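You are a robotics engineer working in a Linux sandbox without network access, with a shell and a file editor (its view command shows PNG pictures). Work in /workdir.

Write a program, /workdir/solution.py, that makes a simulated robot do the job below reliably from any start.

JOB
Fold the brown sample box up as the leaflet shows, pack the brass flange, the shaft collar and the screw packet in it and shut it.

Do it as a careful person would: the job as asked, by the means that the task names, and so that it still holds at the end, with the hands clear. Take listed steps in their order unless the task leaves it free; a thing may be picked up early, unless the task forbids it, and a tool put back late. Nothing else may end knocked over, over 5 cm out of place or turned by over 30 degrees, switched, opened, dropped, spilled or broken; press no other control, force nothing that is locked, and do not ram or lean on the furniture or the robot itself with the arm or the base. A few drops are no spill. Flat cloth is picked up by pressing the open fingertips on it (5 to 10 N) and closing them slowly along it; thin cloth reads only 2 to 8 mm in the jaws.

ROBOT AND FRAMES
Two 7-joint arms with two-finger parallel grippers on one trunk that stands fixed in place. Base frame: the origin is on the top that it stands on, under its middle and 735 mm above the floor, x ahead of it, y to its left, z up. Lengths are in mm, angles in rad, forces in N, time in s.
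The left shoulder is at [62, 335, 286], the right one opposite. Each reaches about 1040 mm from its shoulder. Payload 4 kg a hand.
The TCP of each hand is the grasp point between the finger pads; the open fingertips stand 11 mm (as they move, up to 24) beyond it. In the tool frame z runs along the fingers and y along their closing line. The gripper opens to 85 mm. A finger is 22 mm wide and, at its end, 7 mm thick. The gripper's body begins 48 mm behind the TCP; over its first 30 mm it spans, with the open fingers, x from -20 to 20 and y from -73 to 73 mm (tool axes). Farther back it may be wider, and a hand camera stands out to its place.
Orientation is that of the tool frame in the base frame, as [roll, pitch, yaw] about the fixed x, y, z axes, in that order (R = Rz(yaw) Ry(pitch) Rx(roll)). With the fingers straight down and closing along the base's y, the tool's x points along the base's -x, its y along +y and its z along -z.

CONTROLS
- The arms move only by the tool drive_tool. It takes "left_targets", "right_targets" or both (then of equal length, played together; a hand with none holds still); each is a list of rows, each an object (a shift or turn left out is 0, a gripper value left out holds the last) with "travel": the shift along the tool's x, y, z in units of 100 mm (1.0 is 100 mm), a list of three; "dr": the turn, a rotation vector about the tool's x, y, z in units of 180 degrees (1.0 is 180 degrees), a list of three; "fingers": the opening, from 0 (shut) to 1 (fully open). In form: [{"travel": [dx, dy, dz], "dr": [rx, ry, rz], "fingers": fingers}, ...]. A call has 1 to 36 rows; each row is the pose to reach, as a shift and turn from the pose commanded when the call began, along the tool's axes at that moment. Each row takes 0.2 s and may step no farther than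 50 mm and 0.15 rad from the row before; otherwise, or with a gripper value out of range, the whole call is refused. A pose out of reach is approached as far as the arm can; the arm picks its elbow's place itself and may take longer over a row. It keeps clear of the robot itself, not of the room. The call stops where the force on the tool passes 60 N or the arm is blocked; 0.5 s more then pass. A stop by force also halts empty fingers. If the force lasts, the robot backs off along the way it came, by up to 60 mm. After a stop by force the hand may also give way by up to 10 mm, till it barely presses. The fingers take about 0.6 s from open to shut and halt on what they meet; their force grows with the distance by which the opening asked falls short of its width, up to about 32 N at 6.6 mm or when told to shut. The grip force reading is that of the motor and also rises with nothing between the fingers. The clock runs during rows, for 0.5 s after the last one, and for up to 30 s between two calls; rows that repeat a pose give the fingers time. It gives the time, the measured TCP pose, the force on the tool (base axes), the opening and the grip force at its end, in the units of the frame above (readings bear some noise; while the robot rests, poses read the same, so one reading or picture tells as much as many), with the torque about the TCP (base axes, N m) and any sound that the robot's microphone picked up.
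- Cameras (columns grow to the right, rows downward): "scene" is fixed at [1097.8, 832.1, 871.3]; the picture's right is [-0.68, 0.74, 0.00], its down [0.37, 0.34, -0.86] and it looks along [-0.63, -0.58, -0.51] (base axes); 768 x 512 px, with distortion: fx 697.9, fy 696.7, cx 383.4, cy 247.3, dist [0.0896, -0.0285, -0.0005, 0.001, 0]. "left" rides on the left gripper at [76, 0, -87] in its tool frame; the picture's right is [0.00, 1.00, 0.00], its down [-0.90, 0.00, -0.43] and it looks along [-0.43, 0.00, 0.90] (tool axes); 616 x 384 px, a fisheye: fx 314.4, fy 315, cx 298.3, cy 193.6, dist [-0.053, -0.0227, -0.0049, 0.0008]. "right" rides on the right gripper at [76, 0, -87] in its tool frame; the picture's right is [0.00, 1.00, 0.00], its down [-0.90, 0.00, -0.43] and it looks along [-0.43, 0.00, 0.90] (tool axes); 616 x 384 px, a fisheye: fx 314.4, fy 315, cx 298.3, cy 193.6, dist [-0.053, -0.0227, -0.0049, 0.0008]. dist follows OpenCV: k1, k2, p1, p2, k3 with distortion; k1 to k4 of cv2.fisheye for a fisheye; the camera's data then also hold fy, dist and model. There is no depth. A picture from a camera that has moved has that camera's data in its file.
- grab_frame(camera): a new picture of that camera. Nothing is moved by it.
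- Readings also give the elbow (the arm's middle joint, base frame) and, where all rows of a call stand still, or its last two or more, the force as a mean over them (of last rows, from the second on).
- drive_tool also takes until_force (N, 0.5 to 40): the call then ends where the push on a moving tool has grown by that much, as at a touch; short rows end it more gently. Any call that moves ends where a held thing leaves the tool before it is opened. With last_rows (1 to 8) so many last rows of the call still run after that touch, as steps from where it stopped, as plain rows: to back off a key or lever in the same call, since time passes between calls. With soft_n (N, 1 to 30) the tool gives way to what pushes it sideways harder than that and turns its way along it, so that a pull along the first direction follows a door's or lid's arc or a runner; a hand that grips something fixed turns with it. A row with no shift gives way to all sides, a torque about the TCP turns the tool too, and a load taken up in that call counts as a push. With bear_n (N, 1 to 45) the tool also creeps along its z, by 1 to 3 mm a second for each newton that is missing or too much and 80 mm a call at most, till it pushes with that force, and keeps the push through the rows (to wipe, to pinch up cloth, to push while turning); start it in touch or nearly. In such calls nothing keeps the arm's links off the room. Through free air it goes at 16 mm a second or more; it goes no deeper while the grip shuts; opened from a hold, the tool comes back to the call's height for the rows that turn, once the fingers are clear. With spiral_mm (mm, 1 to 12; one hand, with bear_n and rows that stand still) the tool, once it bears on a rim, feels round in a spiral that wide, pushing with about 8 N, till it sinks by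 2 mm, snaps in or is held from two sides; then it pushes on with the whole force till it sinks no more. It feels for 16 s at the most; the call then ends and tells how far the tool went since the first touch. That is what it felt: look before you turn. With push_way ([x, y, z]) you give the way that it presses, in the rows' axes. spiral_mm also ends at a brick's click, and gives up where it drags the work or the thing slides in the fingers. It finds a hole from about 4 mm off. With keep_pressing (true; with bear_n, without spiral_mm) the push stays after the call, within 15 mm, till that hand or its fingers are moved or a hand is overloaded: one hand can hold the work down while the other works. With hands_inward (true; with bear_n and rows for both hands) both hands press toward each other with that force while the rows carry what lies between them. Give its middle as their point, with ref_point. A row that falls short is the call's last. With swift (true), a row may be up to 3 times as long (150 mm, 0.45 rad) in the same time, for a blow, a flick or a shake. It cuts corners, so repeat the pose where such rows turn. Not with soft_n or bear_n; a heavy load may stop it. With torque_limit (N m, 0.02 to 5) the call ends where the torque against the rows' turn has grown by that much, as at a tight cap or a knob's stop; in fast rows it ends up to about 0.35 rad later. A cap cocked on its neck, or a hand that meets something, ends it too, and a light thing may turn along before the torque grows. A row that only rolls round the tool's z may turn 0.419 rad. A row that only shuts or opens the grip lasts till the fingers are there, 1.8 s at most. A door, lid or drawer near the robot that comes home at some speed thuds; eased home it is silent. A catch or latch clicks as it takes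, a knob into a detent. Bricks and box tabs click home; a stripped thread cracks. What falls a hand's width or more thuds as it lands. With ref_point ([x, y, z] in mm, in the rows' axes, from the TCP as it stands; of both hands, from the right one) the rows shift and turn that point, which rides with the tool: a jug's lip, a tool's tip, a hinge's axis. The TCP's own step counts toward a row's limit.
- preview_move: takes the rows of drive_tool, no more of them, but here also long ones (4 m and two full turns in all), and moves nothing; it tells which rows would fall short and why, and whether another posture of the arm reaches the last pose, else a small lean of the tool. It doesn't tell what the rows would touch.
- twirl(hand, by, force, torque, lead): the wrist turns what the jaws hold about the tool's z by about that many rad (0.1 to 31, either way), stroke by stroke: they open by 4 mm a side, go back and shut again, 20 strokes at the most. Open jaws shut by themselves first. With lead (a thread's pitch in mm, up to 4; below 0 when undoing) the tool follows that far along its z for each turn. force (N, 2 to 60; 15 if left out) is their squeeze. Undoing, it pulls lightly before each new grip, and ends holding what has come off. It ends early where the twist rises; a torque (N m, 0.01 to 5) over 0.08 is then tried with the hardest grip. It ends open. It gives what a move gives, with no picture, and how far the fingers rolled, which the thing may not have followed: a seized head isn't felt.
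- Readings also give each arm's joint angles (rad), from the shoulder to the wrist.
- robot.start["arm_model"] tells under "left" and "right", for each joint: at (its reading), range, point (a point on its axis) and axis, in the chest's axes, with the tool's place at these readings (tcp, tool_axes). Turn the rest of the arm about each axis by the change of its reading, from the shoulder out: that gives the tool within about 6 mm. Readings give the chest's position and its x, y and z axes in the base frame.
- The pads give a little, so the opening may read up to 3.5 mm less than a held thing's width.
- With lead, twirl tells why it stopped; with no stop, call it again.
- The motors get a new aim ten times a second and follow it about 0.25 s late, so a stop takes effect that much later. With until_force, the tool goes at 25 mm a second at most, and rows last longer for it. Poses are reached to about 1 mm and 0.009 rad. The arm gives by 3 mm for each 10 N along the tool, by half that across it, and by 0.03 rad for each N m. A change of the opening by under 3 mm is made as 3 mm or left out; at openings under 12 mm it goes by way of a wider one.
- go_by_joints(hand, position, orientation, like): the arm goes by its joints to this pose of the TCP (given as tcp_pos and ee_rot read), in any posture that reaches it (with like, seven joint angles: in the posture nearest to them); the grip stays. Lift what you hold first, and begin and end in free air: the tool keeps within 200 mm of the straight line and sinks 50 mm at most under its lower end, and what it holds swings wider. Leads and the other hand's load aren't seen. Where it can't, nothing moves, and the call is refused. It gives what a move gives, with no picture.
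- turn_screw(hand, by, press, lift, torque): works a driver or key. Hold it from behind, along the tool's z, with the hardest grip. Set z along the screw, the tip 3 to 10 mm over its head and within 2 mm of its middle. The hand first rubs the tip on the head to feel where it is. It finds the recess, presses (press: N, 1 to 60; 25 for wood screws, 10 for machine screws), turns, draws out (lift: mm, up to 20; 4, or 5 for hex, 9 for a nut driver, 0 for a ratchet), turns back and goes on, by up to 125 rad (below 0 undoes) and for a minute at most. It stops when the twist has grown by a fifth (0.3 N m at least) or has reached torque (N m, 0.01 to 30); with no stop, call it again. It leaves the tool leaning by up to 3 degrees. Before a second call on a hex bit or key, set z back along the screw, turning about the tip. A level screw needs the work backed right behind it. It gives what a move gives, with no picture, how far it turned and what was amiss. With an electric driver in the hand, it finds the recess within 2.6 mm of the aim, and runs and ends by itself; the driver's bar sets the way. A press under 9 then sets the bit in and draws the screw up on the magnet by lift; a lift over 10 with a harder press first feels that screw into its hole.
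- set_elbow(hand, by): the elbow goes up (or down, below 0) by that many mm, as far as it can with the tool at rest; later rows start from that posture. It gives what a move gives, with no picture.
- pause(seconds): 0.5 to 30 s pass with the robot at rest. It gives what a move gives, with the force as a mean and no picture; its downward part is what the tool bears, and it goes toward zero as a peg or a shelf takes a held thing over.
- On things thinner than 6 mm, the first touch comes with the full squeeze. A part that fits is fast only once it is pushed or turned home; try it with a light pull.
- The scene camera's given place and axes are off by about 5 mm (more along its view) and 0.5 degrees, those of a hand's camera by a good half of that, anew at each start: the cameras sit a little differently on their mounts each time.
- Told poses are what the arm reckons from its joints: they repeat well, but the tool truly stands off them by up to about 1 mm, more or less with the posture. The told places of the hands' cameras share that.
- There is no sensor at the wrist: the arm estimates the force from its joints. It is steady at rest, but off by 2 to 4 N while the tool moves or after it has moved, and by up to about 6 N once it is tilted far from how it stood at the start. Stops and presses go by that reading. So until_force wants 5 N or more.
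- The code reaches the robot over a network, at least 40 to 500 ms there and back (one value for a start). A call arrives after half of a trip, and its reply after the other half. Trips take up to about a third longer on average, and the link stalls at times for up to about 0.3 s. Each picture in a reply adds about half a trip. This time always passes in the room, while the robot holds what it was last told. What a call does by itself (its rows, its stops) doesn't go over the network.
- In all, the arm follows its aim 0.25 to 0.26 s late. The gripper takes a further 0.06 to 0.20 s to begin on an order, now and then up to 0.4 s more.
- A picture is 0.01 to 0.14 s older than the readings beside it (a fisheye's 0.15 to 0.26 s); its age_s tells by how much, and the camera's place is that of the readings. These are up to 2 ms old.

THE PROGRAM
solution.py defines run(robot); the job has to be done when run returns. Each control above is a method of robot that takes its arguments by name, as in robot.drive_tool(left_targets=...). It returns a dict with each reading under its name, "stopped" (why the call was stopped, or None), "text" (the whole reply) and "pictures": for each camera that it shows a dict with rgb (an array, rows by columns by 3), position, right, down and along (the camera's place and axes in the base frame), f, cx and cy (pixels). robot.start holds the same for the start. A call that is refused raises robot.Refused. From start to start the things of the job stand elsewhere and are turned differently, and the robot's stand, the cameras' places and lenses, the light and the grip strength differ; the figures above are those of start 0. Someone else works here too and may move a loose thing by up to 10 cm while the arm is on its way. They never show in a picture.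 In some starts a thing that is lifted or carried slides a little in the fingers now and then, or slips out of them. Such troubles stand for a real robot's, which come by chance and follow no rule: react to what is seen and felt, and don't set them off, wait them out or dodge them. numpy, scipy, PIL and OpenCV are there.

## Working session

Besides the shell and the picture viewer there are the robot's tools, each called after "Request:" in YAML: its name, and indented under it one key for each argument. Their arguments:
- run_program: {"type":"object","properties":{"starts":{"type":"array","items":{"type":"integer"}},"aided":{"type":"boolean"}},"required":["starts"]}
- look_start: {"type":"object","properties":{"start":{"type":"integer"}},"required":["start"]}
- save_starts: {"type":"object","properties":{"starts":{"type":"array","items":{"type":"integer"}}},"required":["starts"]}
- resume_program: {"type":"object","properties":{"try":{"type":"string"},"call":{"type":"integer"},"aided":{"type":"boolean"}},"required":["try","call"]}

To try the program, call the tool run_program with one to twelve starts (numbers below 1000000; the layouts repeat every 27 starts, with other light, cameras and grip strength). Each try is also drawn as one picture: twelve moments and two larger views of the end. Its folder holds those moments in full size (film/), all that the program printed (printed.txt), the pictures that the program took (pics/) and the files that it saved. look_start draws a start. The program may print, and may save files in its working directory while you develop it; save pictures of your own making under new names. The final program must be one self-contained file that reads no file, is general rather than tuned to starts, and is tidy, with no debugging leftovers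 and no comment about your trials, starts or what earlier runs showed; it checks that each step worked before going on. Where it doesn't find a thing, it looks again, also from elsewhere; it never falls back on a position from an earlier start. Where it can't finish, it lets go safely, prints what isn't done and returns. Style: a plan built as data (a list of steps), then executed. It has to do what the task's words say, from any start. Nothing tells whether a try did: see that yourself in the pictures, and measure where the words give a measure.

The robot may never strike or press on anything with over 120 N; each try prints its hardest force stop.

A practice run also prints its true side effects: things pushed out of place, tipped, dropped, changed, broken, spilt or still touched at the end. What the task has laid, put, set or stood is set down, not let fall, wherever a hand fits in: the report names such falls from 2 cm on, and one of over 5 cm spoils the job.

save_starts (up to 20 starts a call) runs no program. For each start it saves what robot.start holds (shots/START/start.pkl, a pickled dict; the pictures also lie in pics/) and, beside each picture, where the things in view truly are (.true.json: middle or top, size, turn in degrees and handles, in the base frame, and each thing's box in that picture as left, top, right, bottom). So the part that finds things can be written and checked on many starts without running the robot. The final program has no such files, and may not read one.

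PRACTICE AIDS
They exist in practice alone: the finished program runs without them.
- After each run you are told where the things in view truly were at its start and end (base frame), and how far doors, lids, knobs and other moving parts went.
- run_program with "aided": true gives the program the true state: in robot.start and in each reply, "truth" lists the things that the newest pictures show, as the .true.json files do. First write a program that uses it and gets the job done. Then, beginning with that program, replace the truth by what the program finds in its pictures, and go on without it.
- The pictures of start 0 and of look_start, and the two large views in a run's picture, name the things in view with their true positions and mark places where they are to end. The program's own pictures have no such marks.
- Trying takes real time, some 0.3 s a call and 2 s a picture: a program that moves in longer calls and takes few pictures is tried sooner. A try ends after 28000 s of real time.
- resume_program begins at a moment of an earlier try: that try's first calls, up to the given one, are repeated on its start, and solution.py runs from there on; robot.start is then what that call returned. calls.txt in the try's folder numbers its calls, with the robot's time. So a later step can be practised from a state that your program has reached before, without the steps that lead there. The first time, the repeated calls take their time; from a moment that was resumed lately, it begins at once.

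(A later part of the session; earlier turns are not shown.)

```bash
cd /workdir; cat src/g_plan.py src/i_run.py; cat src/dev.py src/x5.py
```

```text
# ------------------------------------------------------------------- where the box should lie

LATTICE = grid(np.arange(80, 321, 20), np.arange(-180, 181, 20), np.arange(-180, 180, 10))
PLACES = LATTICE.reshape(-1, 3)
PINCH_COST = 500.0  # taking hold of the box counts as much as sliding it this far
STEPS = [step for step in product((-1, 0, 1), repeat=3) if step > (0, 0, 0)]
# no grip: the flat blank is dragged, or shoved round; steps: how it can go in the lattice; price: per mm
Means = namedtuple("Means", "hand grip steps price")
Slide = namedtuple("Slide", "hand grip places")


def apart(a, b):
    """How far two places differ, about in mm at the box's rim."""
    return np.hypot(norm((a - b)[..., :2]), 2.5 * wrap((a - b)[..., 2]))


def nearest_place(place):
    return int(np.argmin(apart(PLACES, place)))


def shortfall(margin):
    """The cost of a margin: none when it is ample, steep when it is nearly or quite used up."""
    return 5 * np.maximum(16 - margin, 0)**2 + 3000 * (margin < 0)


def means_to_slide(angles):
    """Either hand may pinch an upright side wall, if there is one."""
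    sides = [side for side in ("right", "left") if angles.get(side + " side")]
    pinches = [Means(hand, tip(-76 * SIDE[side], 0, 26, aim(camera)), STEPS, 1)
               for hand, side, camera in product(HANDS, sides, (90, -90))]
    drags, shoves = [step for step in STEPS if not step[2]], STEPS[:1]
    return pinches or [Means(None, None, drags, 5), Means(None, None, shoves, 12)]


def way_margins(room, ways, places):
    """For each way, each hand as the working one and each place: the least leeway of both arms."""
    known, margins = {}, np.zeros((len(ways), 2, len(places)))

    def margin_of(hand, poses):
        key = hand, np.array([np.r_[pose.p, pose.R[:, 0]] for pose in poses]).tobytes()
        if key not in known:
            known[key] = room.margin(hand, poses, places)
        return known[key]

    def from_above(hand, poses, where):
        """Points over the upper arm, the forearm, the wrist and the hand's widest part."""
        wrists, housings = (placed(thinned(np.array(points), 70), where)[..., :2] for points in (
            [wrist_of(pose) for pose in poses], [pose.p + pose.R @ (70, 0, -153) for pose in poses]))
        upper, fore = (np.concatenate([SHOULDER[hand][:2] * (1 - part) + wrists * part for part in parts], 1)
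                       for parts in ((0, 0.12), (0.55, 0.7, 0.85)))
        return upper, fore, wrists, housings

    for (i, way), (j, worker) in product(enumerate(ways), enumerate(HANDS)):
        roles = (worker, poses_of(way, "work")), (OTHER[worker], poses_of(way, "hold"))
        borne = [tip_of(stroke.poses[-1]) for stroke in way if stroke.press or stroke.dwell]
        margin = np.min([margin_of(*role) for role in roles]
                        + [room.read(room.table, placed(borne, places)).min(1) - 8], 0)
        live = margin > -20
        arms = [from_above(*role, places[live]) for role in roles]
        for (upper, fore, _, _), (_, other_fore, wrists, housings) in arms, arms[::-1]:
            for a, b, least in ((fore, other_fore, 120), (fore, wrists, 100),
                                (upper, wrists, 100), (upper, housings, 100)):
                margin[live] = np.minimum(margin[live], norm(a[:, :, None] - b[:, None]).min((1, 2)) - least)
        margins[i, j] = margin
    return margins


def box_margin(room, angles, places):
    """How well the box lies at each place: on the table, and clear of all that stands there."""
    points = thinned(box_points(angles), 15)
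    standing = placed(np.r_[points[points[:, 2] > 8], [(0, 0, 30)]], places)
    weight = placed([(0, 0, 0), (0, 50, 0)], places)
    return np.min([room.read(room.field, standing).min(1), room.read(room.table, weight).min(1) - 45,
                   room.read(room.tall, placed(points, places)).min(1)], 0)


class Planner:
    """Finds the places for all folds that need the least sliding, working back from the last fold."""

    def __init__(self, room, folds, place):
        self.room, self.costs, self.onward = room, {}, {}
        later = self.work_back(folds, range(2, len(folds)), np.zeros(len(PLACES)))
        orders = folds, [folds[1], folds[0], *folds[2:]]  # either side wall may come first
        best = min(orders, key=lambda order: self.work_back(order, (0, 1), later)[nearest_place(place)])
        self.work_back(best, (0, 1), later)

    def work_back(self, folds, steps, cost):
        """The cost of each place before these folds, from that of each place after them."""
        self.folds, self.before = folds, [{}]
        for fold in folds:
            self.before.append({**self.before[-1], **fold.angles})
        for k in reversed(steps):
            key = k, folds[k].name
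            if key not in self.costs:
                margin = self.fold_margins(k, PLACES).max((0, 1))
                near_edge = np.maximum(130 - self.room.read(self.room.table, PLACES), 0)
                self.costs[key] = shortfall(margin) * np.where(margin < 0, 100, 1) + near_edge
            cost = self.spread(k, cost + self.costs[key])
        return cost

    def fold_margins(self, k, places):
        """Like way_margins for fold k, with the leeway of the box itself."""
        stages = [part_way(*self.before[k:k + 2], part) for part in (0.3, 1)]
        lying = np.min([box_margin(self.room, angles, places) for angles in stages], 0)
        margins = np.tile(lying, (len(self.folds[k].ways), 2, 1))
        live = lying > -20
        margins[..., live] = np.minimum(way_margins(self.room, self.folds[k].ways, places[live]), lying[live])
        return margins

    def spread(self, k, cost):
        """The cost of each place, if the box may first be slid from there to a cheaper one."""
        count, angles = len(PLACES), self.before[k]
        means = means_to_slide(angles)
        under_robot = self.room.read(self.room.field, placed(thinned(box_points(angles), 25), PLACES)).min(1)
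        toll = 1 + shortfall(box_margin(self.room, angles, PLACES) + 6) / 100 + (under_robot < 0)
        nodes, goal = np.arange(count).reshape(LATTICE.shape[:3]), count * (len(means) + 1)
        edges = [(np.full(count, goal), np.arange(count), cost + 1)]
        for layer, (hand, grip, steps, rate) in enumerate(means, 1):
            margin = self.room.margin(hand, [grip._replace(gap=30)], PLACES) if grip else np.full(count, 99)
            free = np.flatnonzero(margin > 2)
            edges.append((free, free + layer * count, PINCH_COST / 2 + shortfall(margin[free]) / 4))
            for step in steps:
                other = np.roll(nodes, step, (0, 1, 2)).ravel()[free]
                length = apart(PLACES[free], PLACES[other])
                ok = (margin[other] > 2) & (length < 40)
                price = length * np.maximum(toll[free], toll[other]) * rate
                edges.append((free[ok] + layer * count, other[ok] + layer * count, price[ok]))
        a, b, price = (np.concatenate(part) for part in zip(*edges))
        graph = sparse.csr_matrix((price, (a, b)), (goal + 1,) * 2)
        total, self.onward[k] = dijkstra(graph, directed=False, indices=goal, return_predecessors=True)
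        return total[:count]

    def slides(self, k, place):
        """The slides that take the box from place to where fold k is best made."""
        node, slides, last_layer = nearest_place(place), [], 0
        while self.onward[k][node] >= 0:
            layer, spot = divmod(node, len(PLACES))
            if layer and not last_layer:
                slides.append(Slide(*means_to_slide(self.before[k])[layer - 1][:2], []))
            if layer:
                slides[-1].places.append(PLACES[spot])
            node, last_layer = self.onward[k][node], layer
        return slides

    def nudge(self, k, place):
        """A slide to the nearest of the places that were weighed."""
        goal = PLACES[nearest_place(place)]
        best = max(means_to_slide(self.before[k]), key=lambda means: means.grip is None or self.room.margin(
            means.hand, [means.grip], np.array([place, goal])).min())
        return Slide(best.hand, best.grip, [goal])

    def swept(self, steps, place):
        """Distance of each table cell from all that box and fingers cover in these folds, and the last place."""
        mask = self.room.mask(box_points(self.before[steps.start], 12), [place])
        for k in steps:
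            places = [place] + [spot for slide in self.slides(k, place) for spot in slide.places]
            place = places[-1]
            tips = np.array([tip_of(pose) for way in self.folds[k].ways for pose in poses_of(way, "work")])
            mask |= self.room.mask(box_points(self.before[k], 12), places)
            mask |= self.room.mask(tips[tips[:, 2] < 30], [place])
        return distance_to(cv2.morphologyEx(mask, cv2.MORPH_CLOSE, disc(130))), place


def attempt_step(job, what, step, *arguments):
    """Do one step of the plan; after any trouble, let go, look again and begin it anew."""
    for attempt in range(TRIES):
        try:
            if attempt:
                job.recover()
            step(job, *arguments)
            return True
        except (Trouble, ValueError, cv2.error) as trouble:
            print(f"Trying to {what}: {trouble}.")
    return False


def run(robot):
    job = Job(robot)
    for number, entry in enumerate(PLAN):
        if not attempt_step(job, *entry):
            attempt_step(job, "let go", Job.let_go)
            print("Not done:", "; ".join(entry[0] for entry in PLAN[number:]))
            return
    print("The box is folded, packed and shut.")


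# ---- dev hooks
import pickle, time
np.set_printoptions(precision=1, suppress=True, linewidth=200)
LOG=open('log.txt','w'); REC=[]; TRUTH={}; D={'step':'','calls':0,'t0':time.time()}
def log(*a): print(*a,file=LOG,flush=True)
def short(n): return ''.join(w[0] for w in n.split())
class Spy:
    def __init__(s,r): s._r=r; s.Refused=r.Refused; s.start=r.start
    def __getattr__(s,n):
        def f(**k):
            r=getattr(s._r,n)(**k); D['calls']+=1; D['t']=r.get('t',D.get('t'))
            if n=='grab_frame':
                D['truth']=r.get('truth') or []
                for t in D['truth']: TRUTH[t['name'].replace('brown sample box ','')]=t
            else:
                if r['stopped']: log('   STOP',D['calls'],n,r['stopped'][:90])
                if 'short by' in r['text']: log('   SHORT',D['calls'],[l for l in r['text'].split('\n') if 'short by' in l][0][:160])
                if 'heard' in r['text']: log('   HEARD',D['calls'],[l for l in r['text'].split('\n') if 'heard' in l][0][:80])
                if n=='set_elbow': D['elbows']=D.get('elbows',0)+1
                if n=='go_by_joints': log('  ',n,k['hand'],np.round(r[k['hand']+'_joint angles'],2).tolist())
                for h in HANDS:
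                    q=np.array(r[h+'_joint angles'])
                    if h+'_targets' in k:
                        if q[1]<0.03 or abs(q[6])>2.9 or abs(q[4])>2.6 or abs(q[2])>1.3: log('   JOINTS',D['calls'],h,q.round(2).tolist())
                        D['fmax']=max(D.get('fmax',0),norm(np.array(r[h+'_wrist_force'])))
            return r
        return f
def true_angles(): return {n:t['now'] for n,t in TRUTH.items() if 'now' in t}
_view=Job.view
def view(s,c):
    v=_view(s,c); v.n=len(REC); D['views']=D.get('views',[])[-1:]+[v]
    REC.append(dict(camera=c,pic={k:x for k,x in v.picture.items() if k!='rgb'},jpg=cv2.imencode('.png',v.picture['rgb'])[1],truth=D['truth'],step=D['step'],place=s.place,angles=dict(s.angles),items=dict(s.items),mounts={k:m.copy() for k,m in s.mounts.items()},balls=v.in_the_way,tints=dict(s.tints),call=D['calls']))
    return v
Job.view=view
def err(s):
    b=TRUTH.get('brown sample box')
    return np.r_[s.place[:2]-b['centre'][:2],wrap(s.place[2]-b['yaw'])] if b else ''
_fit=fit_box
def fit_box(*a,**k):
    f=_fit(*a,**k); D['fits']=D.get('fits','')+f' {len(f.found)}/{len(f.missed)}/{f.spread:.2f}'; return f
def wrap_method(name,after):
    f=getattr(Job,name)
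    def g(s,*a):
        r=f(s,*a); after(s,r,*a); return r
    g.__name__=name; setattr(Job,name,g)
def fits(): return D.pop('fits','')
wrap_method('locate',lambda s,r,v,*sh: log('  loc',D['calls'],f'v{len(REC)-1}',s.place,'err',err(s),f'moved {r:.1f}',fits()))
wrap_method('find',lambda s,r,n,v=(): log('  find',D['calls'],f'v{len(REC)-1}',n[6:],r,'err',r[:2]-TRUTH[n]['centre'][:2] if n in TRUTH else '',wrap(2*(r[2]-TRUTH[n]['yaw']+90))/2 if 'pack' in n and n in TRUTH else ''))
wrap_method('calibrate',lambda s,r: log('  cal',s.place,'err',err(s),fits(),s.mounts['left'].round(2).tolist(),s.mounts['right'].round(2).tolist()))
wrap_method('survey',lambda s,r: log('  survey',s.place,'err',err(s),fits()))
wrap_method('bring',lambda s,r,k: log('  way',D['calls'],[w is r[0] for w in s.planner.folds[k].ways].index(True),r[1],'margin %.0f'%s.planner.fold_margins(k,s.place[None]).max()))
_fold=Job.fold
def fold(s,k):
    try: _fold(s,k)
    finally: log('  true',{short(n):int(a) for n,a in true_angles().items() if abs(a)>2},'\n  mine',{short(n):int(a) for n,a in s.angles.items()},'fmax %.0f'%D.pop('fmax',0))
Job.fold=fold
_grip=Arms.grip
def grip(s,h,g):
    r=_grip(s,h,g)
    if g==0: log('  grip',D['calls'],h,r,s.reply[h+'_gripper_force'],tip_of(s.measured(h)),s.reply[h+'_wrist_force'])
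    return r
Arms.grip=grip
def before(name,text):
    f=getattr(Job,name)
    def g(s,*a): log('  '+name,D['calls'],text(s,*a)); return f(s,*a)
    setattr(Job,name,g)
before('transfer',lambda s,n,g,a,b,fl=0:f'{n[6:]} {g.hand} lean {g.lean} w {g.width} {a} -> {b}')
_gone=Job.box_is_gone
def gone(s,*hs):
    r=_gone(s,*hs); e=[find_edges(v,s.place,s.angles,4) for v in D['views'][-len(hs):]]
    if r or len(hs)>1: log('  gone' if r else '  there',D['calls'],f'v{len(REC)-1}',[(len(x.panel),len(x.missed)) for x in e],err(s),[tip_of(s.arms.told[h]) for h in HANDS if len(s.arms.load[h])])
    return r
Job.box_is_gone=gone
before('slide',lambda s,sl:f'{sl.hand} {sl.grip.p[0]:.0f} n={len(sl.places)} -> {sl.places[-1]}')
before('drag',lambda s,w:f'{w}'); before('shove',lambda s,w:f'{w:.0f}')
_drive=Arms.drive
def drive(s,h,rows,o):
    n=_drive(s,h,rows,o); m=s.measured(h); d=m.p-rows[-1].p; a=norm(Rotation.from_matrix(m.R.T@rows[-1].R).as_rotvec(degrees=True))
    if tip_of(m)[2]>80 and (norm(d)>1 or a>.7): log('  mine sync',D['calls'],h,d,'%.1f'%a)
    return n
Arms.drive=drive
_perform=Job.perform
def perform(s,hands,st):
    A=s.arms; de=[norm(A.reply[h+'_elbow']-(wrist_of(A.measured(h))-FOREARM*forearm_of(h,wrist_of(A.measured(h)))[0])) for h in HANDS]
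    if len(st)==1 and max(de)>45: log('  elbows',np.round(de))
    return _perform(s,hands,st)
Job.perform=perform
STATES={}
def staged(i,what,f):
    def g(job,*a):
        D['step']=what; log(f"{what} [call {D['calls']} t={D.get('t',0):.0f} real={time.time()-D['t0']:.0f}]")
        STATES[D['calls']]=pickle.dumps((i,{k:v for k,v in job.__dict__.items() if k not in('room','arms','planner','overviews')},{h:tuple(p) for h,p in job.arms.told.items()},D.get('plan'),TRUTH))
        pickle.dump(STATES,open('states.pkl','wb'))
        if what==STOP_AT: raise SystemExit
        try: r=getattr(job,f.__name__)(*a)
        except Trouble as e: log('  TROUBLE',D['calls'],str(e)[:90]); raise
        if f.__name__=='lay_out':
            p=job.planner; pickle.dump((job.room.table.astype('f4'),job.room.tall.astype('f4'),job.room.field.astype('f2'),[f.name for f in p.folds],p.onward),open('plan.pkl','wb'))
        return r
    return g
STOP_AT=None
PLAN=[(w,staged(i,w,f),*a) for i,(w,f,*a) in enumerate(PLAN)]
_run=run
def run(robot):
    try: _run(Spy(robot))
    except SystemExit: pass
    finally: pickle.dump(REC,open('rec.pkl','wb'))
def resume0(robot,run,v,call):
    r=pickle.load(open(f'/workdir/runs/{run}/rec.pkl','rb'))[v]; j=Job(Spy(robot)); j.place,j.angles,j.items=r['place'],r['angles'],r['items']; j.mounts.update(r['mounts']); j.note_things(); D['calls']=call; return j
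def resume(robot,run,call,replan=False):
    i,state,told,plan,truth=pickle.loads(pickle.load(open(f'/workdir/runs/{run}/states.pkl','rb'))[call]); TRUTH.update(truth)
    j=Job(Spy(robot)); j.__dict__.update(state); j.arms.told={h:Pose(*p) for h,p in told.items()}; D['calls']=call; D['plan']=plan or run; j.note_things()
    j.room.table,j.room.tall,field,names,onward=pickle.load(open(f"/workdir/runs/{D['plan']}/plan.pkl",'rb')); j.room.field=field.astype('f4')
    p=j.planner=Planner.__new__(Planner); p.room,p.costs,p.onward=j.room,{},onward
    folds=[next(f for f in FOLDS if f.name==n) for n in names]; p.work_back(folds,(),0)
    if replan: p.work_back(folds,range(max(0,PLAN[i][2] if 'fold the' in PLAN[i][0] else TRAY_FOLDS),len(folds)),np.zeros(len(PLACES)))
    return j,i
def go_on(run_name,call,stop=None,replan=False):
    def run(robot):
        global Job,PLAN,STOP_AT
        j,i=resume(robot,run_name,call,replan); Job=lambda r:j; PLAN=PLAN[i:]; STOP_AT=stop
        try: _run(None)
        except SystemExit: pass
        finally: pickle.dump(REC,open('rec.pkl','wb'))
    return run
def ang(): return ' '.join(f'{short(n)}={a:.0f}' for n,a in true_angles().items() if abs(a)>.4)
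def tplace(): b=TRUTH['brown sample box']; return np.r_[b['centre'][:2],b['yaw']]
def watch(j,k,fine=(),upto=None,pick=None):
    ways=FOLDS[k].ways; m=way_margins(j.room,ways,j.place[None])[...,0]; i,w=pick or np.unravel_index(np.argmax(m.clip(None,14)),m.shape)
    way=ways[i]; A=j.arms; hands={'work':HANDS[w],'hold':HANDS[1-w]}; j.hover(hands,way); log(FOLDS[k].name,len(ways),i,w,'%.0f'%m.max())
    play(j,hands,way[:upto],fine); return hands
def play(j,hands,way,fine=()):
    A=j.arms; old={}
    for n,st in enumerate(way):
        h=hands[st.role]; P=[carried(p,j.place) for p in st.poses]
        for part in ([[p] for p in P] if n in fine else [P]):
            try: A.move(h,part,st.step)
            except Trouble as e: log('TROUBLE',str(e)[:60])
            F=turn(-UP*j.place[2])@A.reply[h+'_wrist_force']; o=A.reply[h+'_opening']; t=in_box_frame(tip_of(A.measured(h)),j.place)
            if not st.press:
                j.view(hands['work']); now={short(a):round(b) for a,b in true_angles().items()}; now['|']=str(tplace().astype(int))
                log(f"#{D['calls']} s{n}{st.role[0]} v{len(REC)-1}",t.round().astype(int),'F',F.round().astype(int),f'o{o:.0f}',' '.join(f'{a}={b}' for a,b in now.items() if old.get(a,0)!=b)); old=now
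        if st.press: A.press(h,st.press); j.view(h) if n else 0; log('  pressed',in_box_frame(tip_of(A.measured(h)),j.place),A.reply[h+'_wrist_force'],ang() if n else '')
        if st.dwell: A.wait(st.dwell)
def saving(f):
    def run(robot):
        try: f(robot)
        finally: pickle.dump(REC,open('rec.pkl','wb'))
    return run
TRIES=6

def quick(j,hands,way,off=(0,0),see=()):
    A=j.arms; place=within((*off,0),j.place)
    for n,st in enumerate(way):
        h=hands[st.role]
        try: A.move(h,[carried(p,place) for p in st.poses],st.step)
        except Trouble as e: log('TROUBLE',str(e)[:60])
        if st.press: A.press(h,st.press)
        F=turn(-UP*j.place[2])@A.reply[h+'_wrist_force']; o=A.reply[h+'_opening']; t=in_box_frame(tip_of(A.measured(h)),place)
        if n in see: j.view(hands['work'])
        log(f"s{n}{st.role[0]}",t.round().astype(int),'F',F.round().astype(int),f'o{o:.0f}',' '.join(w for w in ang().split() if w[:2] in SHOW) if n in see else '')
        if st.dwell: A.wait(st.dwell)
SHOW=('fw','wt','iw')

def run(robot):
    A=Arms(Spy(robot),Room()); r=A.reply
    def say():
        r=A.reply
        for h in HANDS:
            m=A.measured(h); log(h,tip_of(m),'wrist',wrist_of(m),'elbow',np.array(r[h+'_elbow']),'model',wrist_of(m)-FOREARM*forearm_of(h,wrist_of(m))[0],'F',np.array(r[h+'_wrist_force']),np.array(r[h+'_joint angles']).round(2).tolist())
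        seg=[np.r_[np.linspace(wrist_of(A.measured(h)),r[h+'_elbow'],20),np.linspace(r[h+'_elbow'],SHOULDER[h],20)] for h in HANDS]
        log('   links',norm(seg[0][:,None]-seg[1]).min().round(),'balls',round(ball_gap(*[arm_balls(h,A.measured(h)) for h in HANDS])),'hands',round(ball_gap(*[hand_balls(A.measured(h)) for h in HANDS])))
    place=np.array([261.4,42.2,19.]); R=aim(-90)
    def at(x,z): return carried(tip(x+10,34.5,z,R,gap=20),place)
    A.move('left',[at(58,10)]*2+[at(58,z) for z in (30,45,55)],step=8)
    for z in (55,65,80):
        for x in range(58,30,-3):
            try: A.move('left',[at(x,z)])
            except Trouble as e: log(e); break
            F=[np.array(A.reply[h+'_wrist_force']) for h in HANDS]; B=[hand_balls(A.measured(h)) for h in HANDS]
            G=norm(B[0][:,None,:3]-B[1][:,:3])-B[0][:,None,3]-B[1][:,3]
            log(z,x,*F,'gap %.0f'%G.min(),np.unravel_index(G.argmin(),G.shape))
            if norm(F[0])>9: A.picture('scene'); break
        A.move('left',[at(58,z)])
```

```bash
cd /workdir; cat src/e_see.py
```

```text
# ------------------------------------------------------------------------------------ seeing

def robot_balls():
    """Balls over the parts of the robot that stand still: the arms' bases and the camera pole."""
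    balls = [(*SHOULDER[hand][:2], z, 50 if z < 240 else 62) for hand in HANDS for z in range(0, 301, 30)]
    balls += [(0, 0, z, 48) for z in (0, 25)] + [(x, 0, 88, 29) for x in range(-60, 41, 20)]
    balls += [(-0.3 * (z - 90), 0, z, 22) for z in range(110, 600, 30)]
    return np.array(balls, float)


ROBOT = robot_balls()
NEAR_TABLE = at_height(grid(np.arange(0, 281, 10), np.arange(-550, 551, 10)), 0)
PALE_GREEN = np.float32([-0.08, -0.07, 5.1])  # the table: about log(red / green), log(blue / green), log(green)


def table_cells(size):
    return grid(np.arange(-250, 550, size), np.arange(-700, 700, size))


def ring_mean(image, inner, outer):
    """Round each cell: the mean over the ring between these radii (in cells)."""
    distance = norm(grid(*[np.arange(-outer, outer + 1)] * 2))
    kernel = ((distance >= inner) & (distance <= outer)).astype("f4")
    return cv2.filter2D(image.astype("f4"), -1, kernel / kernel.sum())


def unclipped(rgb):
    """Red burns out first on brightly lit card; its green and blue tell how red it is."""
    red, green, blue = np.moveaxis(rgb.astype("f4"), -1, 0)
    likely = green * np.minimum((green / (blue + 1))**0.65, 1.25)
    return np.dstack([np.where(red > 250, np.maximum(red, likely), red), green, blue])


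class View:
    """One picture, with its colours taken relative to the table's."""

    def __init__(self, camera, picture, mounts, tints, in_the_way):
        self.camera, self.picture, self.mounts, self.in_the_way = camera, picture, mounts, in_the_way
        light = np.log(cv2.GaussianBlur(unclipped(picture["rgb"]), (0, 0), 0.7) + 4)
        self.colour = np.dstack([light[..., 0] - light[..., 1], light[..., 2] - light[..., 1], light[..., 1]])
        spots = self.colours(NEAR_TABLE)[:, self.open_to(NEAR_TABLE)].T
        spots = spots[(spots[:, 0] < 0.12) & (spots[:, 2] > 3.9)]
        if camera not in tints and len(spots) > 400:
            greyness = spots[:, 0] + spots[:, 1]
            tints[camera] = np.median(spots[greyness < np.percentile(greyness, 30) + 0.04], 0)
        tint = tints.get(camera, PALE_GREEN)
        bare = spots[norm(spots[:, :2] - tint[:2]) < 0.05]
        self.colour -= np.median(bare, 0) if len(bare) > 50 else tint
        burnt_out = (picture["rgb"] > (245, 245, 225)).all(-1)
        self.colour[burnt_out, :2] = -PALE_GREEN[:2]

    def eye(self, mount=None):
        """The camera's place and axes, corrected for how it sits on its mount."""
        mount = self.mounts[self.camera] if mount is None else mount
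        axes = np.column_stack([self.picture[key] for key in ("right", "down", "along")])
        return self.picture["position"] + axes @ mount[:3], axes @ turn(mount[3:])

    def colours(self, points):
        """Warmth, blueness and brightness at points (rows, columns, 3); NaN outside the picture."""
        position, axes = self.eye()
        x, y, z = np.moveaxis((points - position) @ axes, -1, 0)
        off_axis = np.hypot(x, y) + 1e-9
        angle, k = np.arctan2(off_axis, z), self.picture["dist"]
        if self.picture["model"] == "fisheye":
            spread, seen = angle * np.polyval([*k[::-1], 1], angle**2), angle < 1.03
        else:
            slope = np.tan(np.minimum(angle, 0.8))
            spread, seen = slope * np.polyval([k[4], k[1], k[0], 1], slope**2), angle < 0.8
        u = np.where(seen, self.picture["cx"] + self.picture["f"] * spread * x / off_axis, -9)
        v = self.picture["cy"] + self.picture["fy"] * spread * y / off_axis
        found = cv2.remap(self.colour, u.astype("f4"), v.astype("f4"), cv2.INTER_LINEAR,
                          borderValue=(np.nan,) * 3)
        return np.moveaxis(found, -1, 0)

    def open_to(self, points):
        """Which points are not hidden behind the robot."""
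        position = self.eye()[0]
        rays = points - position
        length = norm(rays)[..., None]
        centres, radii = self.in_the_way[:, :3] - position, self.in_the_way[:, 3]
        along = rays @ centres.T / length
        hit = (norm(centres)**2 - along**2 < radii**2) & (along > 0) & (along < length + radii)
        return ~hit[..., norm(centres) > radii + 12].any(-1)

    def pixel_size(self, points):
        return norm(points - self.eye()[0]) / self.picture["f"]


def is_table(colours):
    warm, blue, bright = colours
    return (np.abs(warm) < 0.065) & (np.abs(blue) < 0.09) & (bright > -1.3)


def is_plain_table(colours):
    """Table that is too dark to be paper or steel."""
    return is_table(colours) & (colours[2] < 0.24)


def is_ground(colours):
    """Table, or the floor beyond its edge."""
    warm, blue, bright = colours
    floor = (np.abs(warm - 0.15) < 0.06) & (np.abs(warm - blue - 0.23) < 0.075) & (bright > -1)
    return is_table(colours) | floor


def is_card(colours):
    warm, blue, bright = colours
    return (np.abs(warm - 0.44) < 0.26) & (warm - blue > 0.35) & (blue > -0.1 - 1.3 * warm) & (bright > -1.5)


def cast(points, eye):
    """Where points appear on the table top, seen from eye."""
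    stretch = eye[2] / np.maximum(eye[2] - points[..., 2:], 0.15 * eye[2])
    return eye[:2] + (points[..., :2] - eye[:2]) * stretch


def in_box_frame(point, place):
    return turn(-UP * place[2]) @ (point - [place[0], place[1], 0])


def silhouette(frames, eye, size):
    """The box's image on the table top as a square mask round the box frame's origin."""
    mask = np.zeros((int(800 / size),) * 2, np.uint8)
    for name, frame in frames.items():
        corners = (cast(slab(name) @ frame.T, eye)[:, ::-1] + 400) / size
        cv2.fillConvexPoly(mask, cv2.convexHull((corners * 16).round().astype("i4")), 1, shift=4)
    return mask


def search_box(views, angles, around, shift, swing):
    """The place, within shift mm and swing degrees of around, where card and table fit best."""
    size, half = 4, 100
    span = np.arange(-half - shift // size, half + shift // size) * size
    cells = at_height(grid(around[0] + span, around[1] + span), 0)
    yaws = around[2] + np.arange(-swing, swing + 1, 4.0)
    scores = 0
    for view in views:
        colours = view.colours(cells)
        card, table = is_card(colours).astype("f4"), is_table(colours).astype("f4")
        evidence = card * (cv2.dilate(table, np.ones((25, 25))) + 0.3) - table * 1.3
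        layers = []
        for yaw in yaws:
            eye = in_box_frame(view.eye()[0], (*around[:2], yaw))
            mask = silhouette(panel_frames(angles), eye, size)
            mask = cv2.warpAffine(mask, cv2.getRotationMatrix2D((half, half), yaw, 1), mask.shape)
            pattern = 2.0 * mask - cv2.dilate(mask, np.ones((15, 15)))
            layers.append(cv2.matchTemplate(evidence, pattern.astype("f4"), cv2.TM_CCORR))
        scores = scores + np.array(layers)
    k, i, j = np.unravel_index(np.argmax(scores), scores.shape)
    return np.array([around[0] + span[i + half], around[1] + span[j + half], yaws[k]])


RIMS = {name: [np.vstack(part) for part in zip(rim(name, 6, 0), rim(name, 6, CARD))] for name in PANELS}
Edges = namedtuple("Edges", "view panel point normal ray weight missed")


def find_edges(view, place, angles, reach):
    """Along the box's expected outline: where card truly gives way to ground, within reach mm."""
    position, axes = view.eye()
    frames, eye = panel_frames(angles), in_box_frame(position, place)
    mask = silhouette(frames, eye, 0.5)
    panel = np.concatenate([np.full(len(RIMS[name][0]), i) for i, name in enumerate(frames)])
    flat, way = (np.vstack([RIMS[name][k] for name in frames]) for k in (0, 1))
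    matrices = np.array(list(frames.values()))[panel]
    spot, ahead = (cast(np.einsum("nij,nj->ni", matrices, p), eye) for p in (flat, flat + way))
    normal = (ahead - spot)[:, ::-1] * (1, -1) / np.maximum(norm(ahead - spot), 1e-6)[:, None]

    def covered(offset):
        i, j = np.clip((spot + normal * offset + 400) * 2, 0, 1599).round().astype(int).T
        return mask[i, j] > 0

    normal[covered(1.0)] *= -1
    keep = covered(-1.0) & covered(-3) & ~covered(0.8) & ~covered(3) & ~covered(6)
    panel, flat, normal = panel[keep], flat[keep], placed(at_height(normal[keep], 0), (0, 0, place[2]))
    spot = placed(at_height(spot[keep], 0), place)
    pixel = np.maximum(view.pixel_size(spot), 0.5)
    steps = np.arange(-60, 61)
    offsets = steps * pixel[:, None] / 2
    colours = view.colours(spot[:, None] + normal[:, None] * offsets[..., None])
    card, ground = (ndimage.uniform_filter1d(test(colours) * 1.0, 5) > 0.7 for test in (is_card, is_ground))
    fit = np.roll(card, 5, 1) & np.roll(ground, -6, 1) & (np.abs(steps) < 50) & (np.abs(offsets) <= reach)
    brown = colours[0] - colours[1]
    fall = np.nan_to_num(np.roll(brown, 2, 1) - np.roll(brown, -2, 1))
    best = np.argmax(np.where(fit, fall + 1 - 0.08 * np.abs(offsets) / reach, 0), 1).clip(9, 111)
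    profile = np.take_along_axis(brown, best[:, None] + np.arange(-7, 8), 1)
    inside, outside = profile[:, :3].mean(1), profile[:, -3:].mean(1)
    found = fit.any(1) & (inside - outside > 0.15)
    share = ((profile[:, 2:-2] - outside[:, None]) / np.maximum(inside - outside, 0.1)[:, None]).clip(0, 1)
    edge = spot + normal * ((steps[best] - 5.5 + share.sum(1)) * pixel / 2)[:, None]
    each, beyond = np.arange(len(spot)), np.minimum(2 * reach / pixel + 2, 55).astype(int)
    missed = ~found & (ground[each, 60 - beyond] | (card & (colours[2] > -0.3))[each, 60 + beyond])
    blur = pixel * np.hypot(1, dot(edge - position, normal) / position[2])
    return Edges(view, panel[found], flat[found], normal[found, :2], ((edge - position) @ axes)[found],
                 1 / (0.4 + blur[found]), panel[missed])


Fit = namedtuple("Fit", "place angles found missed spread")


def fit_box(views, place, angles, reaches=(12, 5, 3), calibrate=()):
    """Fit the box's place and the bent creases, and if asked the mounts of cameras, to its outline."""
    bent = [name for name, angle in angles.items() if angle]
    first = np.r_[place, [angles[name] for name in bent], np.zeros(6 * len(calibrate))]
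    leeway = np.r_[100, 100, 30, [1.5] * len(bent), [1, 1, 2, 0.1, 0.1, 0.1] * len(calibrate)]

    def unpack(x):
        mounts = x[3 + len(bent):].reshape(-1, 6)
        return x[:3], {**angles, **dict(zip(bent, x[3:]))}, dict(zip(calibrate, mounts))

    def errors(x):
        place, angles, mounts = unpack(x)
        matrices, parts = np.array(list(panel_frames(angles).values())), []
        for e in edges:
            position, axes = e.view.eye(mounts.get(e.view.camera))
            model = cast(placed(np.einsum("nij,nj->ni", matrices[e.panel], e.point), place), position)
            rays = e.ray @ axes.T
            seen = position[:2] - rays[:, :2] * position[2] / rays[:, 2:]
            off = ((seen - model) * e.normal).sum(1) * e.weight
            parts.append(off / (1 + (off / 0.8)**2)**0.3)
        return np.r_[np.concatenate(parts), (x - first) / leeway]

    x = first
    for reach in reaches:
        edges = [find_edges(view, *unpack(x)[:2], reach) for view in views]
        result = least_squares(errors, x, x_scale=leeway.clip(0, 1), max_nfev=12)
        x = result.x
        views[0].mounts.update(unpack(x)[2])
    spread = np.sqrt(np.diag(np.linalg.inv(result.jac.T @ result.jac)))[:3] * (1, 1, 3)
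    edges = [find_edges(view, *unpack(x)[:2], 2.5) for view in views]
    return Fit(*unpack(x)[:2], np.concatenate([e.panel for e in edges]),
               np.concatenate([e.missed for e in edges]), spread.max())


def search_shape(views, place, angles, old, new):
    """The angles, for creases that were to go from old to new, at which the box covers the most card."""
    size, seen = 1.6, []
    cells = at_height(grid(*[np.arange(-400, 400, size)] * 2), 0)
    for view in views:
        colours = view.colours(placed(cells.reshape(-1, 3), place).reshape(cells.shape))
        seen.append((in_box_frame(view.eye()[0], place), is_card(colours).astype(int) - is_ground(colours)))

    def score(guess):
        frames = panel_frames({**angles, **guess})
        return (sum(evidence[silhouette(frames, eye, size) > 0].sum() for eye, evidence in seen)
                - sum(abs(guess[name] - new[name]) for name in new))

    first, others = next(iter(new)), (0, 0.4, 0.7, 1, 1.3, 1.6) if len(new) > 1 else (1,)
    best = max(({**part_way(old, new, other), first: part_way(old, new, part)[first]}
                for part in np.linspace(0, 1.1, 23) for other in others), key=score)
    for name in [*new] * min(2, len(new)):
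        best = max(({**best, name: best[name] + change} for change in range(-30, 31, 3)), key=score)
    return {**angles, **best}


def fit_fold(views, place, angles, old, new):
    """Like fit_box, for a box whose creases may be anywhere between old and new."""
    fit = fit_box(views, place, {**angles, **new})
    return fit_box(views, fit.place, search_shape(views, fit.place, angles, old, new)) if new else fit


def sound(fit):
    """Whether enough of the outline was found where the fit puts it."""
    return len(fit.found) >= 30 and len(fit.missed) < 0.25 * len(fit.found) and fit.spread < 0.8


def item_marks(name, colours):
    """How well each spot of a top view with 2 mm cells looks like the middle of this item."""
    warm, blue, bright = colours
    if name == "brass flange":
        gold = (warm > 0.15) & (blue < -0.25 - warm)
        return ring_mean(gold, 4, 9) - ring_mean(gold, 14, 17)
    if name == "screw packet":
        green, white = packet_colours(colours)
        packet = green | (white & (ndimage.distance_transform_edt(~green) < 17))
        packet = cv2.morphologyEx(packet.astype("u1"), cv2.MORPH_CLOSE,
                                  cv2.getStructuringElement(cv2.MORPH_ELLIPSE, (19, 19)))
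        return ring_mean(packet, 0, 12) - ring_mean(packet, 19, 23)
    steel = (warm > -0.03) & (warm < 0.2) & (blue > -0.09) & ~is_plain_table(colours)
    bright = np.nan_to_num(bright)
    bore = (ring_mean(bright, 6, 9) - ring_mean(bright, 0, 3)) / 0.4
    ground = 1.6 * ring_mean(is_table(colours) | is_card(colours), 14, 17)
    return (ring_mean(steel, 6, 9) - ring_mean(steel, 14, 17)) * bore.clip(0, 1) * ground.clip(0, 1)


def packet_colours(colours):
    """Green like the packet, and white like its label."""
    warm, blue, bright = colours
    return (warm < -0.16) & (blue < 0.1), (blue > 0.04) & (bright > 0.2)


def find_item(name, views, cells, floor=0.0):
    """The place (x, y, yaw of its width) of an item among cells (2 mm apart), or None."""
    cells = at_height(cells, floor + (15 if name == "shaft collar" else 9))
    total, weights, tops = 0, 1e-9, []
    for view in views:
        tops.append(view.colours(cells))
        visible = np.kron(view.open_to(cells[::4, ::4]), np.ones((4, 4)))[:cells.shape[0], :cells.shape[1]]
        weight = (ring_mean(visible * np.isfinite(tops[-1][0]), 0, 10) > 0.8) / view.pixel_size(cells)**3
        total, weights = total + weight * item_marks(name, tops[-1]), weights + weight
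    marks = cv2.GaussianBlur(total / weights, (0, 0), 1.5)
    best = np.unravel_index(np.argmax(marks), marks.shape)
    if marks[best] < 0.35:
        return None
    if name != "screw packet":
        return np.r_[cells[best][:2], 0]
    green, white = packet_colours(max(tops, key=lambda top: item_marks(name, top)[best]))
    patches, distance = ndimage.label(white)[0], norm(cells - cells[best])
    label = np.isin(patches, patches[white & (distance < 14)]) | (distance < 5)
    blob = cells[(green | label) & (distance < 40)][:, :2].astype("f4")
    middle, (length, width), yaw = cv2.minAreaRect(blob)
    return np.r_[middle, yaw + 90 * (width < length)]
```

```bash
cd /workdir; cat src/f_room.py
```

```text
# ---------------------------------------------------------------------------------- the room

CELL = 5
FREE_AIR = 80.0  # fingertips this high bear on nothing, so the hand is where it was told to be
REARMOST, FARTHEST = -230.0, 500.0  # the hands stay between these, as a wall may stand beyond either
TALLEST = 275.0  # no thing on the table is taller


def disc(diameter):
    return cv2.getStructuringElement(cv2.MORPH_ELLIPSE, (diameter // CELL | 1,) * 2)


def distance_to(mask):
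    """Distance from each cell to the masked ones, below 0 within them."""
    if not mask.any():
        return np.full(mask.shape, 999.0)
    return (ndimage.distance_transform_edt(mask == 0) - ndimage.distance_transform_edt(mask)) * CELL


class Room:
    """The table, the robot's fixed parts and whatever stands tall, as maps of distances."""

    def __init__(self):
        self.cells = at_height(table_cells(CELL), 0)
        self.heights = np.arange(0, 500, CELL, dtype="f4")
        self.table = self.tall = np.full(self.cells.shape[:2], 999.0)
        ahead = (self.cells[..., :1] + 0 * self.heights).astype("f4")
        self.field = np.minimum(FARTHEST - ahead, ahead - REARMOST)
        for *centre, radius in ROBOT:
            level = (norm(self.cells[..., :2] - centre[:2])[..., None]**2).astype("f4")
            np.minimum(self.field, np.sqrt(level + (self.heights - centre[2])**2) - radius, out=self.field)

    def learn(self, views, blank):
        """Map the table round the flat blank. What hides much of it from every side stands tall."""
        def well_filled(counts):
            full = counts > 0.3 * counts.max()
            return np.logical_or.accumulate(full) & np.logical_or.accumulate(full[::-1])[::-1]

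        plain = [is_plain_table(view.colours(self.cells)).astype("u1") for view in views]
        seen = np.max([cv2.morphologyEx(mask, cv2.MORPH_OPEN, disc(25)) for mask in plain], 0)
        bare = seen | cv2.morphologyEx(self.mask(box_points({}), [blank]), cv2.MORPH_CLOSE, disc(130))
        labels = ndimage.label(bare)[0]
        top = seen & (labels == self.read(labels, placed([(0, 0, 0)], blank)))
        rectangle = np.outer(well_filled(top.sum(1)), well_filled(top.sum(0)))  # leaves out glare on the floor
        hull = cv2.convexHull(np.argwhere(top & rectangle)[:, ::-1].astype("i4"))
        self.table = -distance_to(cv2.fillConvexPoly(np.zeros_like(seen), hull, 1))
        hidden = (1 - bare) & rectangle & (self.field[..., 0] > 25)
        self.tall = distance_to(hidden & (distance_to(cv2.morphologyEx(hidden, cv2.MORPH_OPEN, disc(90))) < 20))
        beside, above = self.tall[..., None].astype("f4"), self.heights - TALLEST
        self.field = np.minimum(self.field, np.maximum(beside, above))
        self.tall = np.minimum(self.tall, FARTHEST - self.cells[..., 0])

    def index(self, points, shape):
        corner = self.cells[0, 0]
        return tuple(np.clip(((points[..., k] - corner[k]) / CELL + 0.5).astype(int), 0, size - 1)
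                     for k, size in enumerate(shape))

    def read(self, chart, points):
        return chart[self.index(points, chart.shape)]

    def mask(self, points, places):
        """The cells that these box-frame points cover at any of the places."""
        mask = np.zeros(self.cells.shape[:2], "u1")
        mask[self.index(placed(points, places), mask.shape)] = 1
        return mask

    def margin(self, hand, poses, places):
        """For each place: the least leeway of the hand at these poses, in reach and in the room."""
        frames = thinned(np.array([np.r_[wrist_of(p), 150 * p.R[:, 0], 150 * p.R[:, 2]] for p in poses]), 24)
        balls = thinned(np.vstack([hand_balls(pose) for pose in poses]), 14)
        wrists, turns = placed(frames[:, :3], places), places * (0, 0, 1)
        margin = reach_margin(hand, wrists, placed(frames[:, 3:6] / 150, turns),
                              placed(frames[:, 6:] / 150, turns)).min(1)
        for some in (balls[first::4] for first in range(4)):
            live = margin > -20
            gaps = self.read(self.field, placed(some[:, :3], places[live])) - some[:, 3]
            margin[live] = np.minimum(margin[live], gaps.min(1))
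        along = forearm_of(hand, wrists[live])[0]
        gaps = [self.read(self.field, wrists[live] - along * back).min(1) - LINK for back in (80, 160, 240)]
        margin[live] = np.min([margin[live], *gaps], 0)
        return margin


def thinned(rows, spacing):
    """One row of each cluster of rows that lie within about spacing of each other."""
    return rows[np.unique((rows / spacing).round(), axis=0, return_index=True)[1]]


# ------------------------------------------------------------------------------------ moving

REACH, ROOM, EDGE, THINGS, ARM = range(5)  # the kinds of leeway
AT_EASE = {hand: upright(hand, 35 * SIDE[hand], OVERHEAD, 35 * SIDE[hand]) for hand in HANDS}


class Arms:
    """Moves the hands and keeps track of what they were last told."""

    def __init__(self, robot, room):
        self.robot, self.room, self.reply = robot, room, robot.start
        self.told = {hand: self.measured(hand) for hand in HANDS}
        self.dice, self.clicks = np.random.default_rng(0), 0
        self.things = np.array([(0, 0, -999.0, 0)])  # balls over the box and the items
        self.load = {hand: np.zeros((0, 4)) for hand in HANDS}  # balls over what it holds, tool frame

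    def measured(self, hand):
        axes = Rotation.from_euler("xyz", self.reply[hand + "_ee_rot"]).as_matrix()
        gap = float(np.clip(self.reply[hand + "_opening"], 0, 85))
        return Pose(np.array(self.reply[hand + "_tcp_pos"], float), axes, gap)

    def call(self, control, **arguments):
        try:
            self.reply = getattr(self.robot, control)(**arguments)
        except self.robot.Refused as refusal:
            raise Trouble(f"{control} was refused: {refusal}")
        self.clicks += "".join(re.findall("heard.*", self.reply["text"])).count("click")

    def move(self, hand, poses, step=46.0, **options):
        """Straight lines through the poses, in rows of at most step mm."""
        rows, last = [], self.told[hand]
        for pose in poses:
            spin = Rotation.from_matrix(last.R.T @ pose.R).as_rotvec(degrees=True)
            count = int(np.ceil(max(norm(pose.p - last.p) / step, norm(spin) / 8.5, 1) - 1e-6))
            for part in np.arange(1, count + 1) / count:
                rows.append(Pose(last.p + (pose.p - last.p) * part, last.R @ turn(spin * part), pose.gap))
            last = pose
        if rows:
            self.move(hand, rows[self.drive(hand, rows[:36], options):], step, **options)

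    def drive(self, hand, rows, options):
        """One call; gives the number of rows done. Card that slides out of the fingers is no fault."""
        start = self.told[hand]
        targets = [{"travel": (start.R.T @ (row.p - start.p) / 100).tolist(),
                    "dr": (Rotation.from_matrix(start.R.T @ row.R).as_rotvec() / np.pi).tolist(),
                    "fingers": float(np.clip(row.gap / 85, 0, 1))} for row in rows]
        self.call("drive_tool", **{hand + "_targets": targets}, **options)
        reached, stopped = self.measured(hand)._replace(gap=rows[-1].gap), self.reply["stopped"]
        drifted = tip_of(rows[-1])[2] > FREE_AIR and norm(reached.p - rows[-1].p) > 1
        astray = stopped or drifted or "bear_n" in options or "short by" in self.reply["text"]
        self.told[hand] = reached if astray else rows[-1]
        if stopped and "left the tool" in stopped and not len(self.load[hand]):
            return int(re.search(r"row (\d+)", stopped)[1]) - 1
        if stopped and "until_force" not in options:
            raise Trouble(f"the {hand} hand was stopped: {stopped}")
        return len(rows)

    def grip(self, hand, gap):
        self.move(hand, [self.told[hand]._replace(gap=gap)])
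        return self.reply[hand + "_opening"]

    def press(self, hand, force):
        """Bear straight down and keep that push until this hand is moved."""
        pose = self.told[hand]
        self.move(hand, [pose] * 6, bear_n=force, keep_pressing=True, push_way=(pose.R.T @ -UP).tolist())

    def lower(self, hand, depth):
        """Lower the load by depth, or until it touches."""
        self.move(hand, [raised(self.told[hand], -depth)], step=4, until_force=12)

    def set_down(self, hand, depth):
        self.lower(hand, depth)
        self.load[hand] = np.zeros((0, 4))
        self.move(hand, [self.told[hand]._replace(gap=min(self.measured(hand).gap + 9, 85))] * 3)

    def wait(self, seconds):
        self.call("pause", seconds=seconds)

    def picture(self, camera):
        return self.robot.grab_frame(camera=camera)["pictures"][camera]

    def balls(self, hand, pose=None, load=None):
        pose, load = pose or self.told[hand], self.load[hand] if load is None else load
        return np.r_[arm_balls(hand, pose), np.c_[pose.p + load[:, :3] @ pose.R.T, load[:, 3]]]

    def leeway(self, hand, poses, load=None):
        """Least distances along the poses, one for each kind of leeway; only a load minds the table's edge."""
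        load = self.load[hand] if load is None else load
        balls = np.vstack([self.balls(hand, pose, load) for pose in poses])
        frames = np.array([(wrist_of(pose), pose.R[:, 0], pose.R[:, 2]) for pose in poses])
        low = balls[balls[:, 2] <= max(balls[:, 2].min(), self.things[:, 2].max() + 60)]
        off_base = balls[norm(balls[:, :2] - SHOULDER[hand][:2]) > 130 * (balls[:, 3] == LINK)]
        edge = self.room.read(self.room.table, np.array([tip_of(pose) for pose in poses])).min() - 15
        return np.array([reach_margin(hand, *frames.swapaxes(0, 1)).min(),
                         (self.room.read(self.room.field, off_base) - off_base[:, 3]).min(),
                         edge if len(load) else 999,
                         ball_gap(low, self.things), ball_gap(balls, self.balls(OTHER[hand]))])

    def route(self, hand, start, goals, edge=8, things=10):
        """Poses to one of the goals that are as clear of everything as the ends are, or None.

        Where the straight way is barred, trees of paths grow from both ends until they meet.
        """
        needed = np.min([self.leeway(hand, [start]), self.leeway(hand, goals), (6, 12, edge, things, 20)], 0) - 2
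        if self.leeway(hand, goals)[ARM] < -5:
            return None

        def clear(first, poses):
            return (self.leeway(hand, with_halves(first, poses)) >= needed).all()

        def grow(tree, target, most=None):
            offsets = (np.array([numbers for numbers, _ in tree]) - posture(hand, target)) * (1, 1, 1, 2, 4, 4)
            path = tree[np.argmin(norm(offsets))][1]
            for pose in glide(hand, path[-1], target)[:most]:
                if not clear(path[-1], [pose]):
                    break
                path = path + [pose]
                tree.append((posture(hand, pose), path))
            return path

        def straightened(path):
            cuts = ((k, glide(hand, path[0], path[k])) for k in range(len(path) - 1, 0, -1))
            k, poses = next((k, poses) for k, poses in cuts if k == 1 or clear(path[0], poses))
            return poses + (straightened(path[k:]) if k < len(path) - 1 else [])

        def first_clear(ways):
            return next((poses for poses in ways if clear(start, poses)), None)

        straight = first_clear(glide(hand, start, goal) for goal in goals[:20])
        if straight:
            return straight
        ahead, back = ([(posture(hand, pose), [pose]) for pose in roots] for roots in ([start], goals))
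        for count, numbers in enumerate(self.postures(hand, start, goals[0])):
            first, second = (ahead, back) if count % 2 else (back, ahead)
            there = grow(first, posed(hand, numbers, goals[0].gap), 3)
            met = grow(second, there[-1])
            if met[-1] is there[-1]:
                path = there + met[-2::-1]
                return straightened(path if first is ahead else path[::-1])
        detours = [over_the_top(hand, start, goal, roll) for goal, roll in product(goals[:20], (None, 90, -90))]
        return first_clear(sorted(detours, key=len))

    def postures(self, hand, start, goal):
        """Random postures to steer by. A load stays low for as long as there is hope."""
        lowest = min(start.p[2], goal.p[2])
        numbers = self.dice.uniform((-250, -650, lowest, -150, -35, -35),
                                    (500, 650, OVERHEAD + 20, 150, 35, 35), (1000, 6))
        if len(self.load[hand]):
            numbers[:200, 4:] = posture(hand, goal)[4:]
            numbers[:700, 2] = lowest + np.repeat((0, 12, 30), (200, 300, 200))
        return numbers

    def way_to(self, hand, start, goal, things=10):
        """A route; if need be with the other hand out of the way, and beyond the table's edge."""
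        route = self.route(hand, start, [goal], things=things)
        if not route:
            self.retire()
            route = self.route(hand, start if len(self.load[hand]) else self.told[hand], [goal], -200, things)
        if not route:
            raise Trouble(f"no free way for the {hand} hand")
        return route

    def travel(self, hand, goal):
        """Through free air to goal. The other hand steps aside if it is in the way."""
        self.make_room(hand, [goal], 0)
        direct = glide(hand, self.told[hand], goal)
        if self.leeway(hand, direct)[ARM] < -60:
            self.make_room(hand, direct, 20)
        self.move(hand, self.way_to(hand, self.told[hand], goal))
        self.raise_elbow(hand)

    def arrive(self, hand, goal):
        self.travel(hand, goal)
        if norm(self.told[hand].p - goal.p) > 8:
            raise Trouble(f"the {hand} hand fell short")

    def make_room(self, hand, poses, gap):
        """Take the other hand aside if it is nearer than gap to these poses of this one."""
        other, busy = OTHER[hand], np.vstack([self.balls(hand, pose) for pose in poses])
        now = self.told[other]
        if ball_gap(busy, self.balls(other)) >= gap:
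            return
        rests = [upright(other, bearing * SIDE[other], z, np.clip(roll_of(other, now), -90, 90), radius)
                 for bearing, z, radius in product(range(-40, 61, 20), (150, OVERHEAD), (290, 380))]
        rests = [rest._replace(gap=now.gap) for rest in rests if self.leeway(other, [rest]).min() > 10]
        gaps = np.array([ball_gap(busy, self.balls(other, rest)) for rest in rests])
        rests = [rest for rest, apart in zip(rests, gaps) if apart >= min(gap + 60, gaps.max())]
        route = rests and self.route(other, now, sorted(rests, key=lambda rest: norm(rest.p - now.p)))
        self.move(other, route or [])

    def retire(self):
        """Take the empty hands high up to their own sides; whichever is free to go goes first."""
        for hand in HANDS * 2:
            if not len(self.load[hand]) and norm(self.told[hand].p - AT_EASE[hand].p) > 20:
                self.move(hand, self.route(hand, self.told[hand], [AT_EASE[hand]]) or [])

    def raise_elbow(self, hand):
        """The arm picks its elbow's place itself; bring it back to where the routes assume it."""
        wrist = wrist_of(self.told[hand])
        for _ in range(3):
            if norm(wrist - FOREARM * forearm_of(hand, wrist)[0] - self.reply[hand + "_elbow"]) > 45:
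                self.call("set_elbow", hand=hand, by=300)

    def unfold(self, hand):
        """From the start posture to the one that all strokes assume: elbow up and leaning forward."""
        pose = self.told[hand]
        self.move(hand, [raised(pose, max(0, OVERHEAD - pose.p[2]))])
        self.travel(hand, upright(hand, bearing_of(hand, pose), OVERHEAD, roll_of(hand, pose)))
        self.travel(hand, AT_EASE[hand])
        joints = self.reply[hand + "_joint angles"]
        if joints[1] < 0 or abs(joints[2]) > 0.3:
            self.call("go_by_joints", hand=hand, position=self.reply[hand + "_tcp_pos"],
                      orientation=self.reply[hand + "_ee_rot"], like=[-0.6, 0.1, 0, 1.7, 0, 1.3, -0.6])
            self.told[hand] = self.measured(hand)
```

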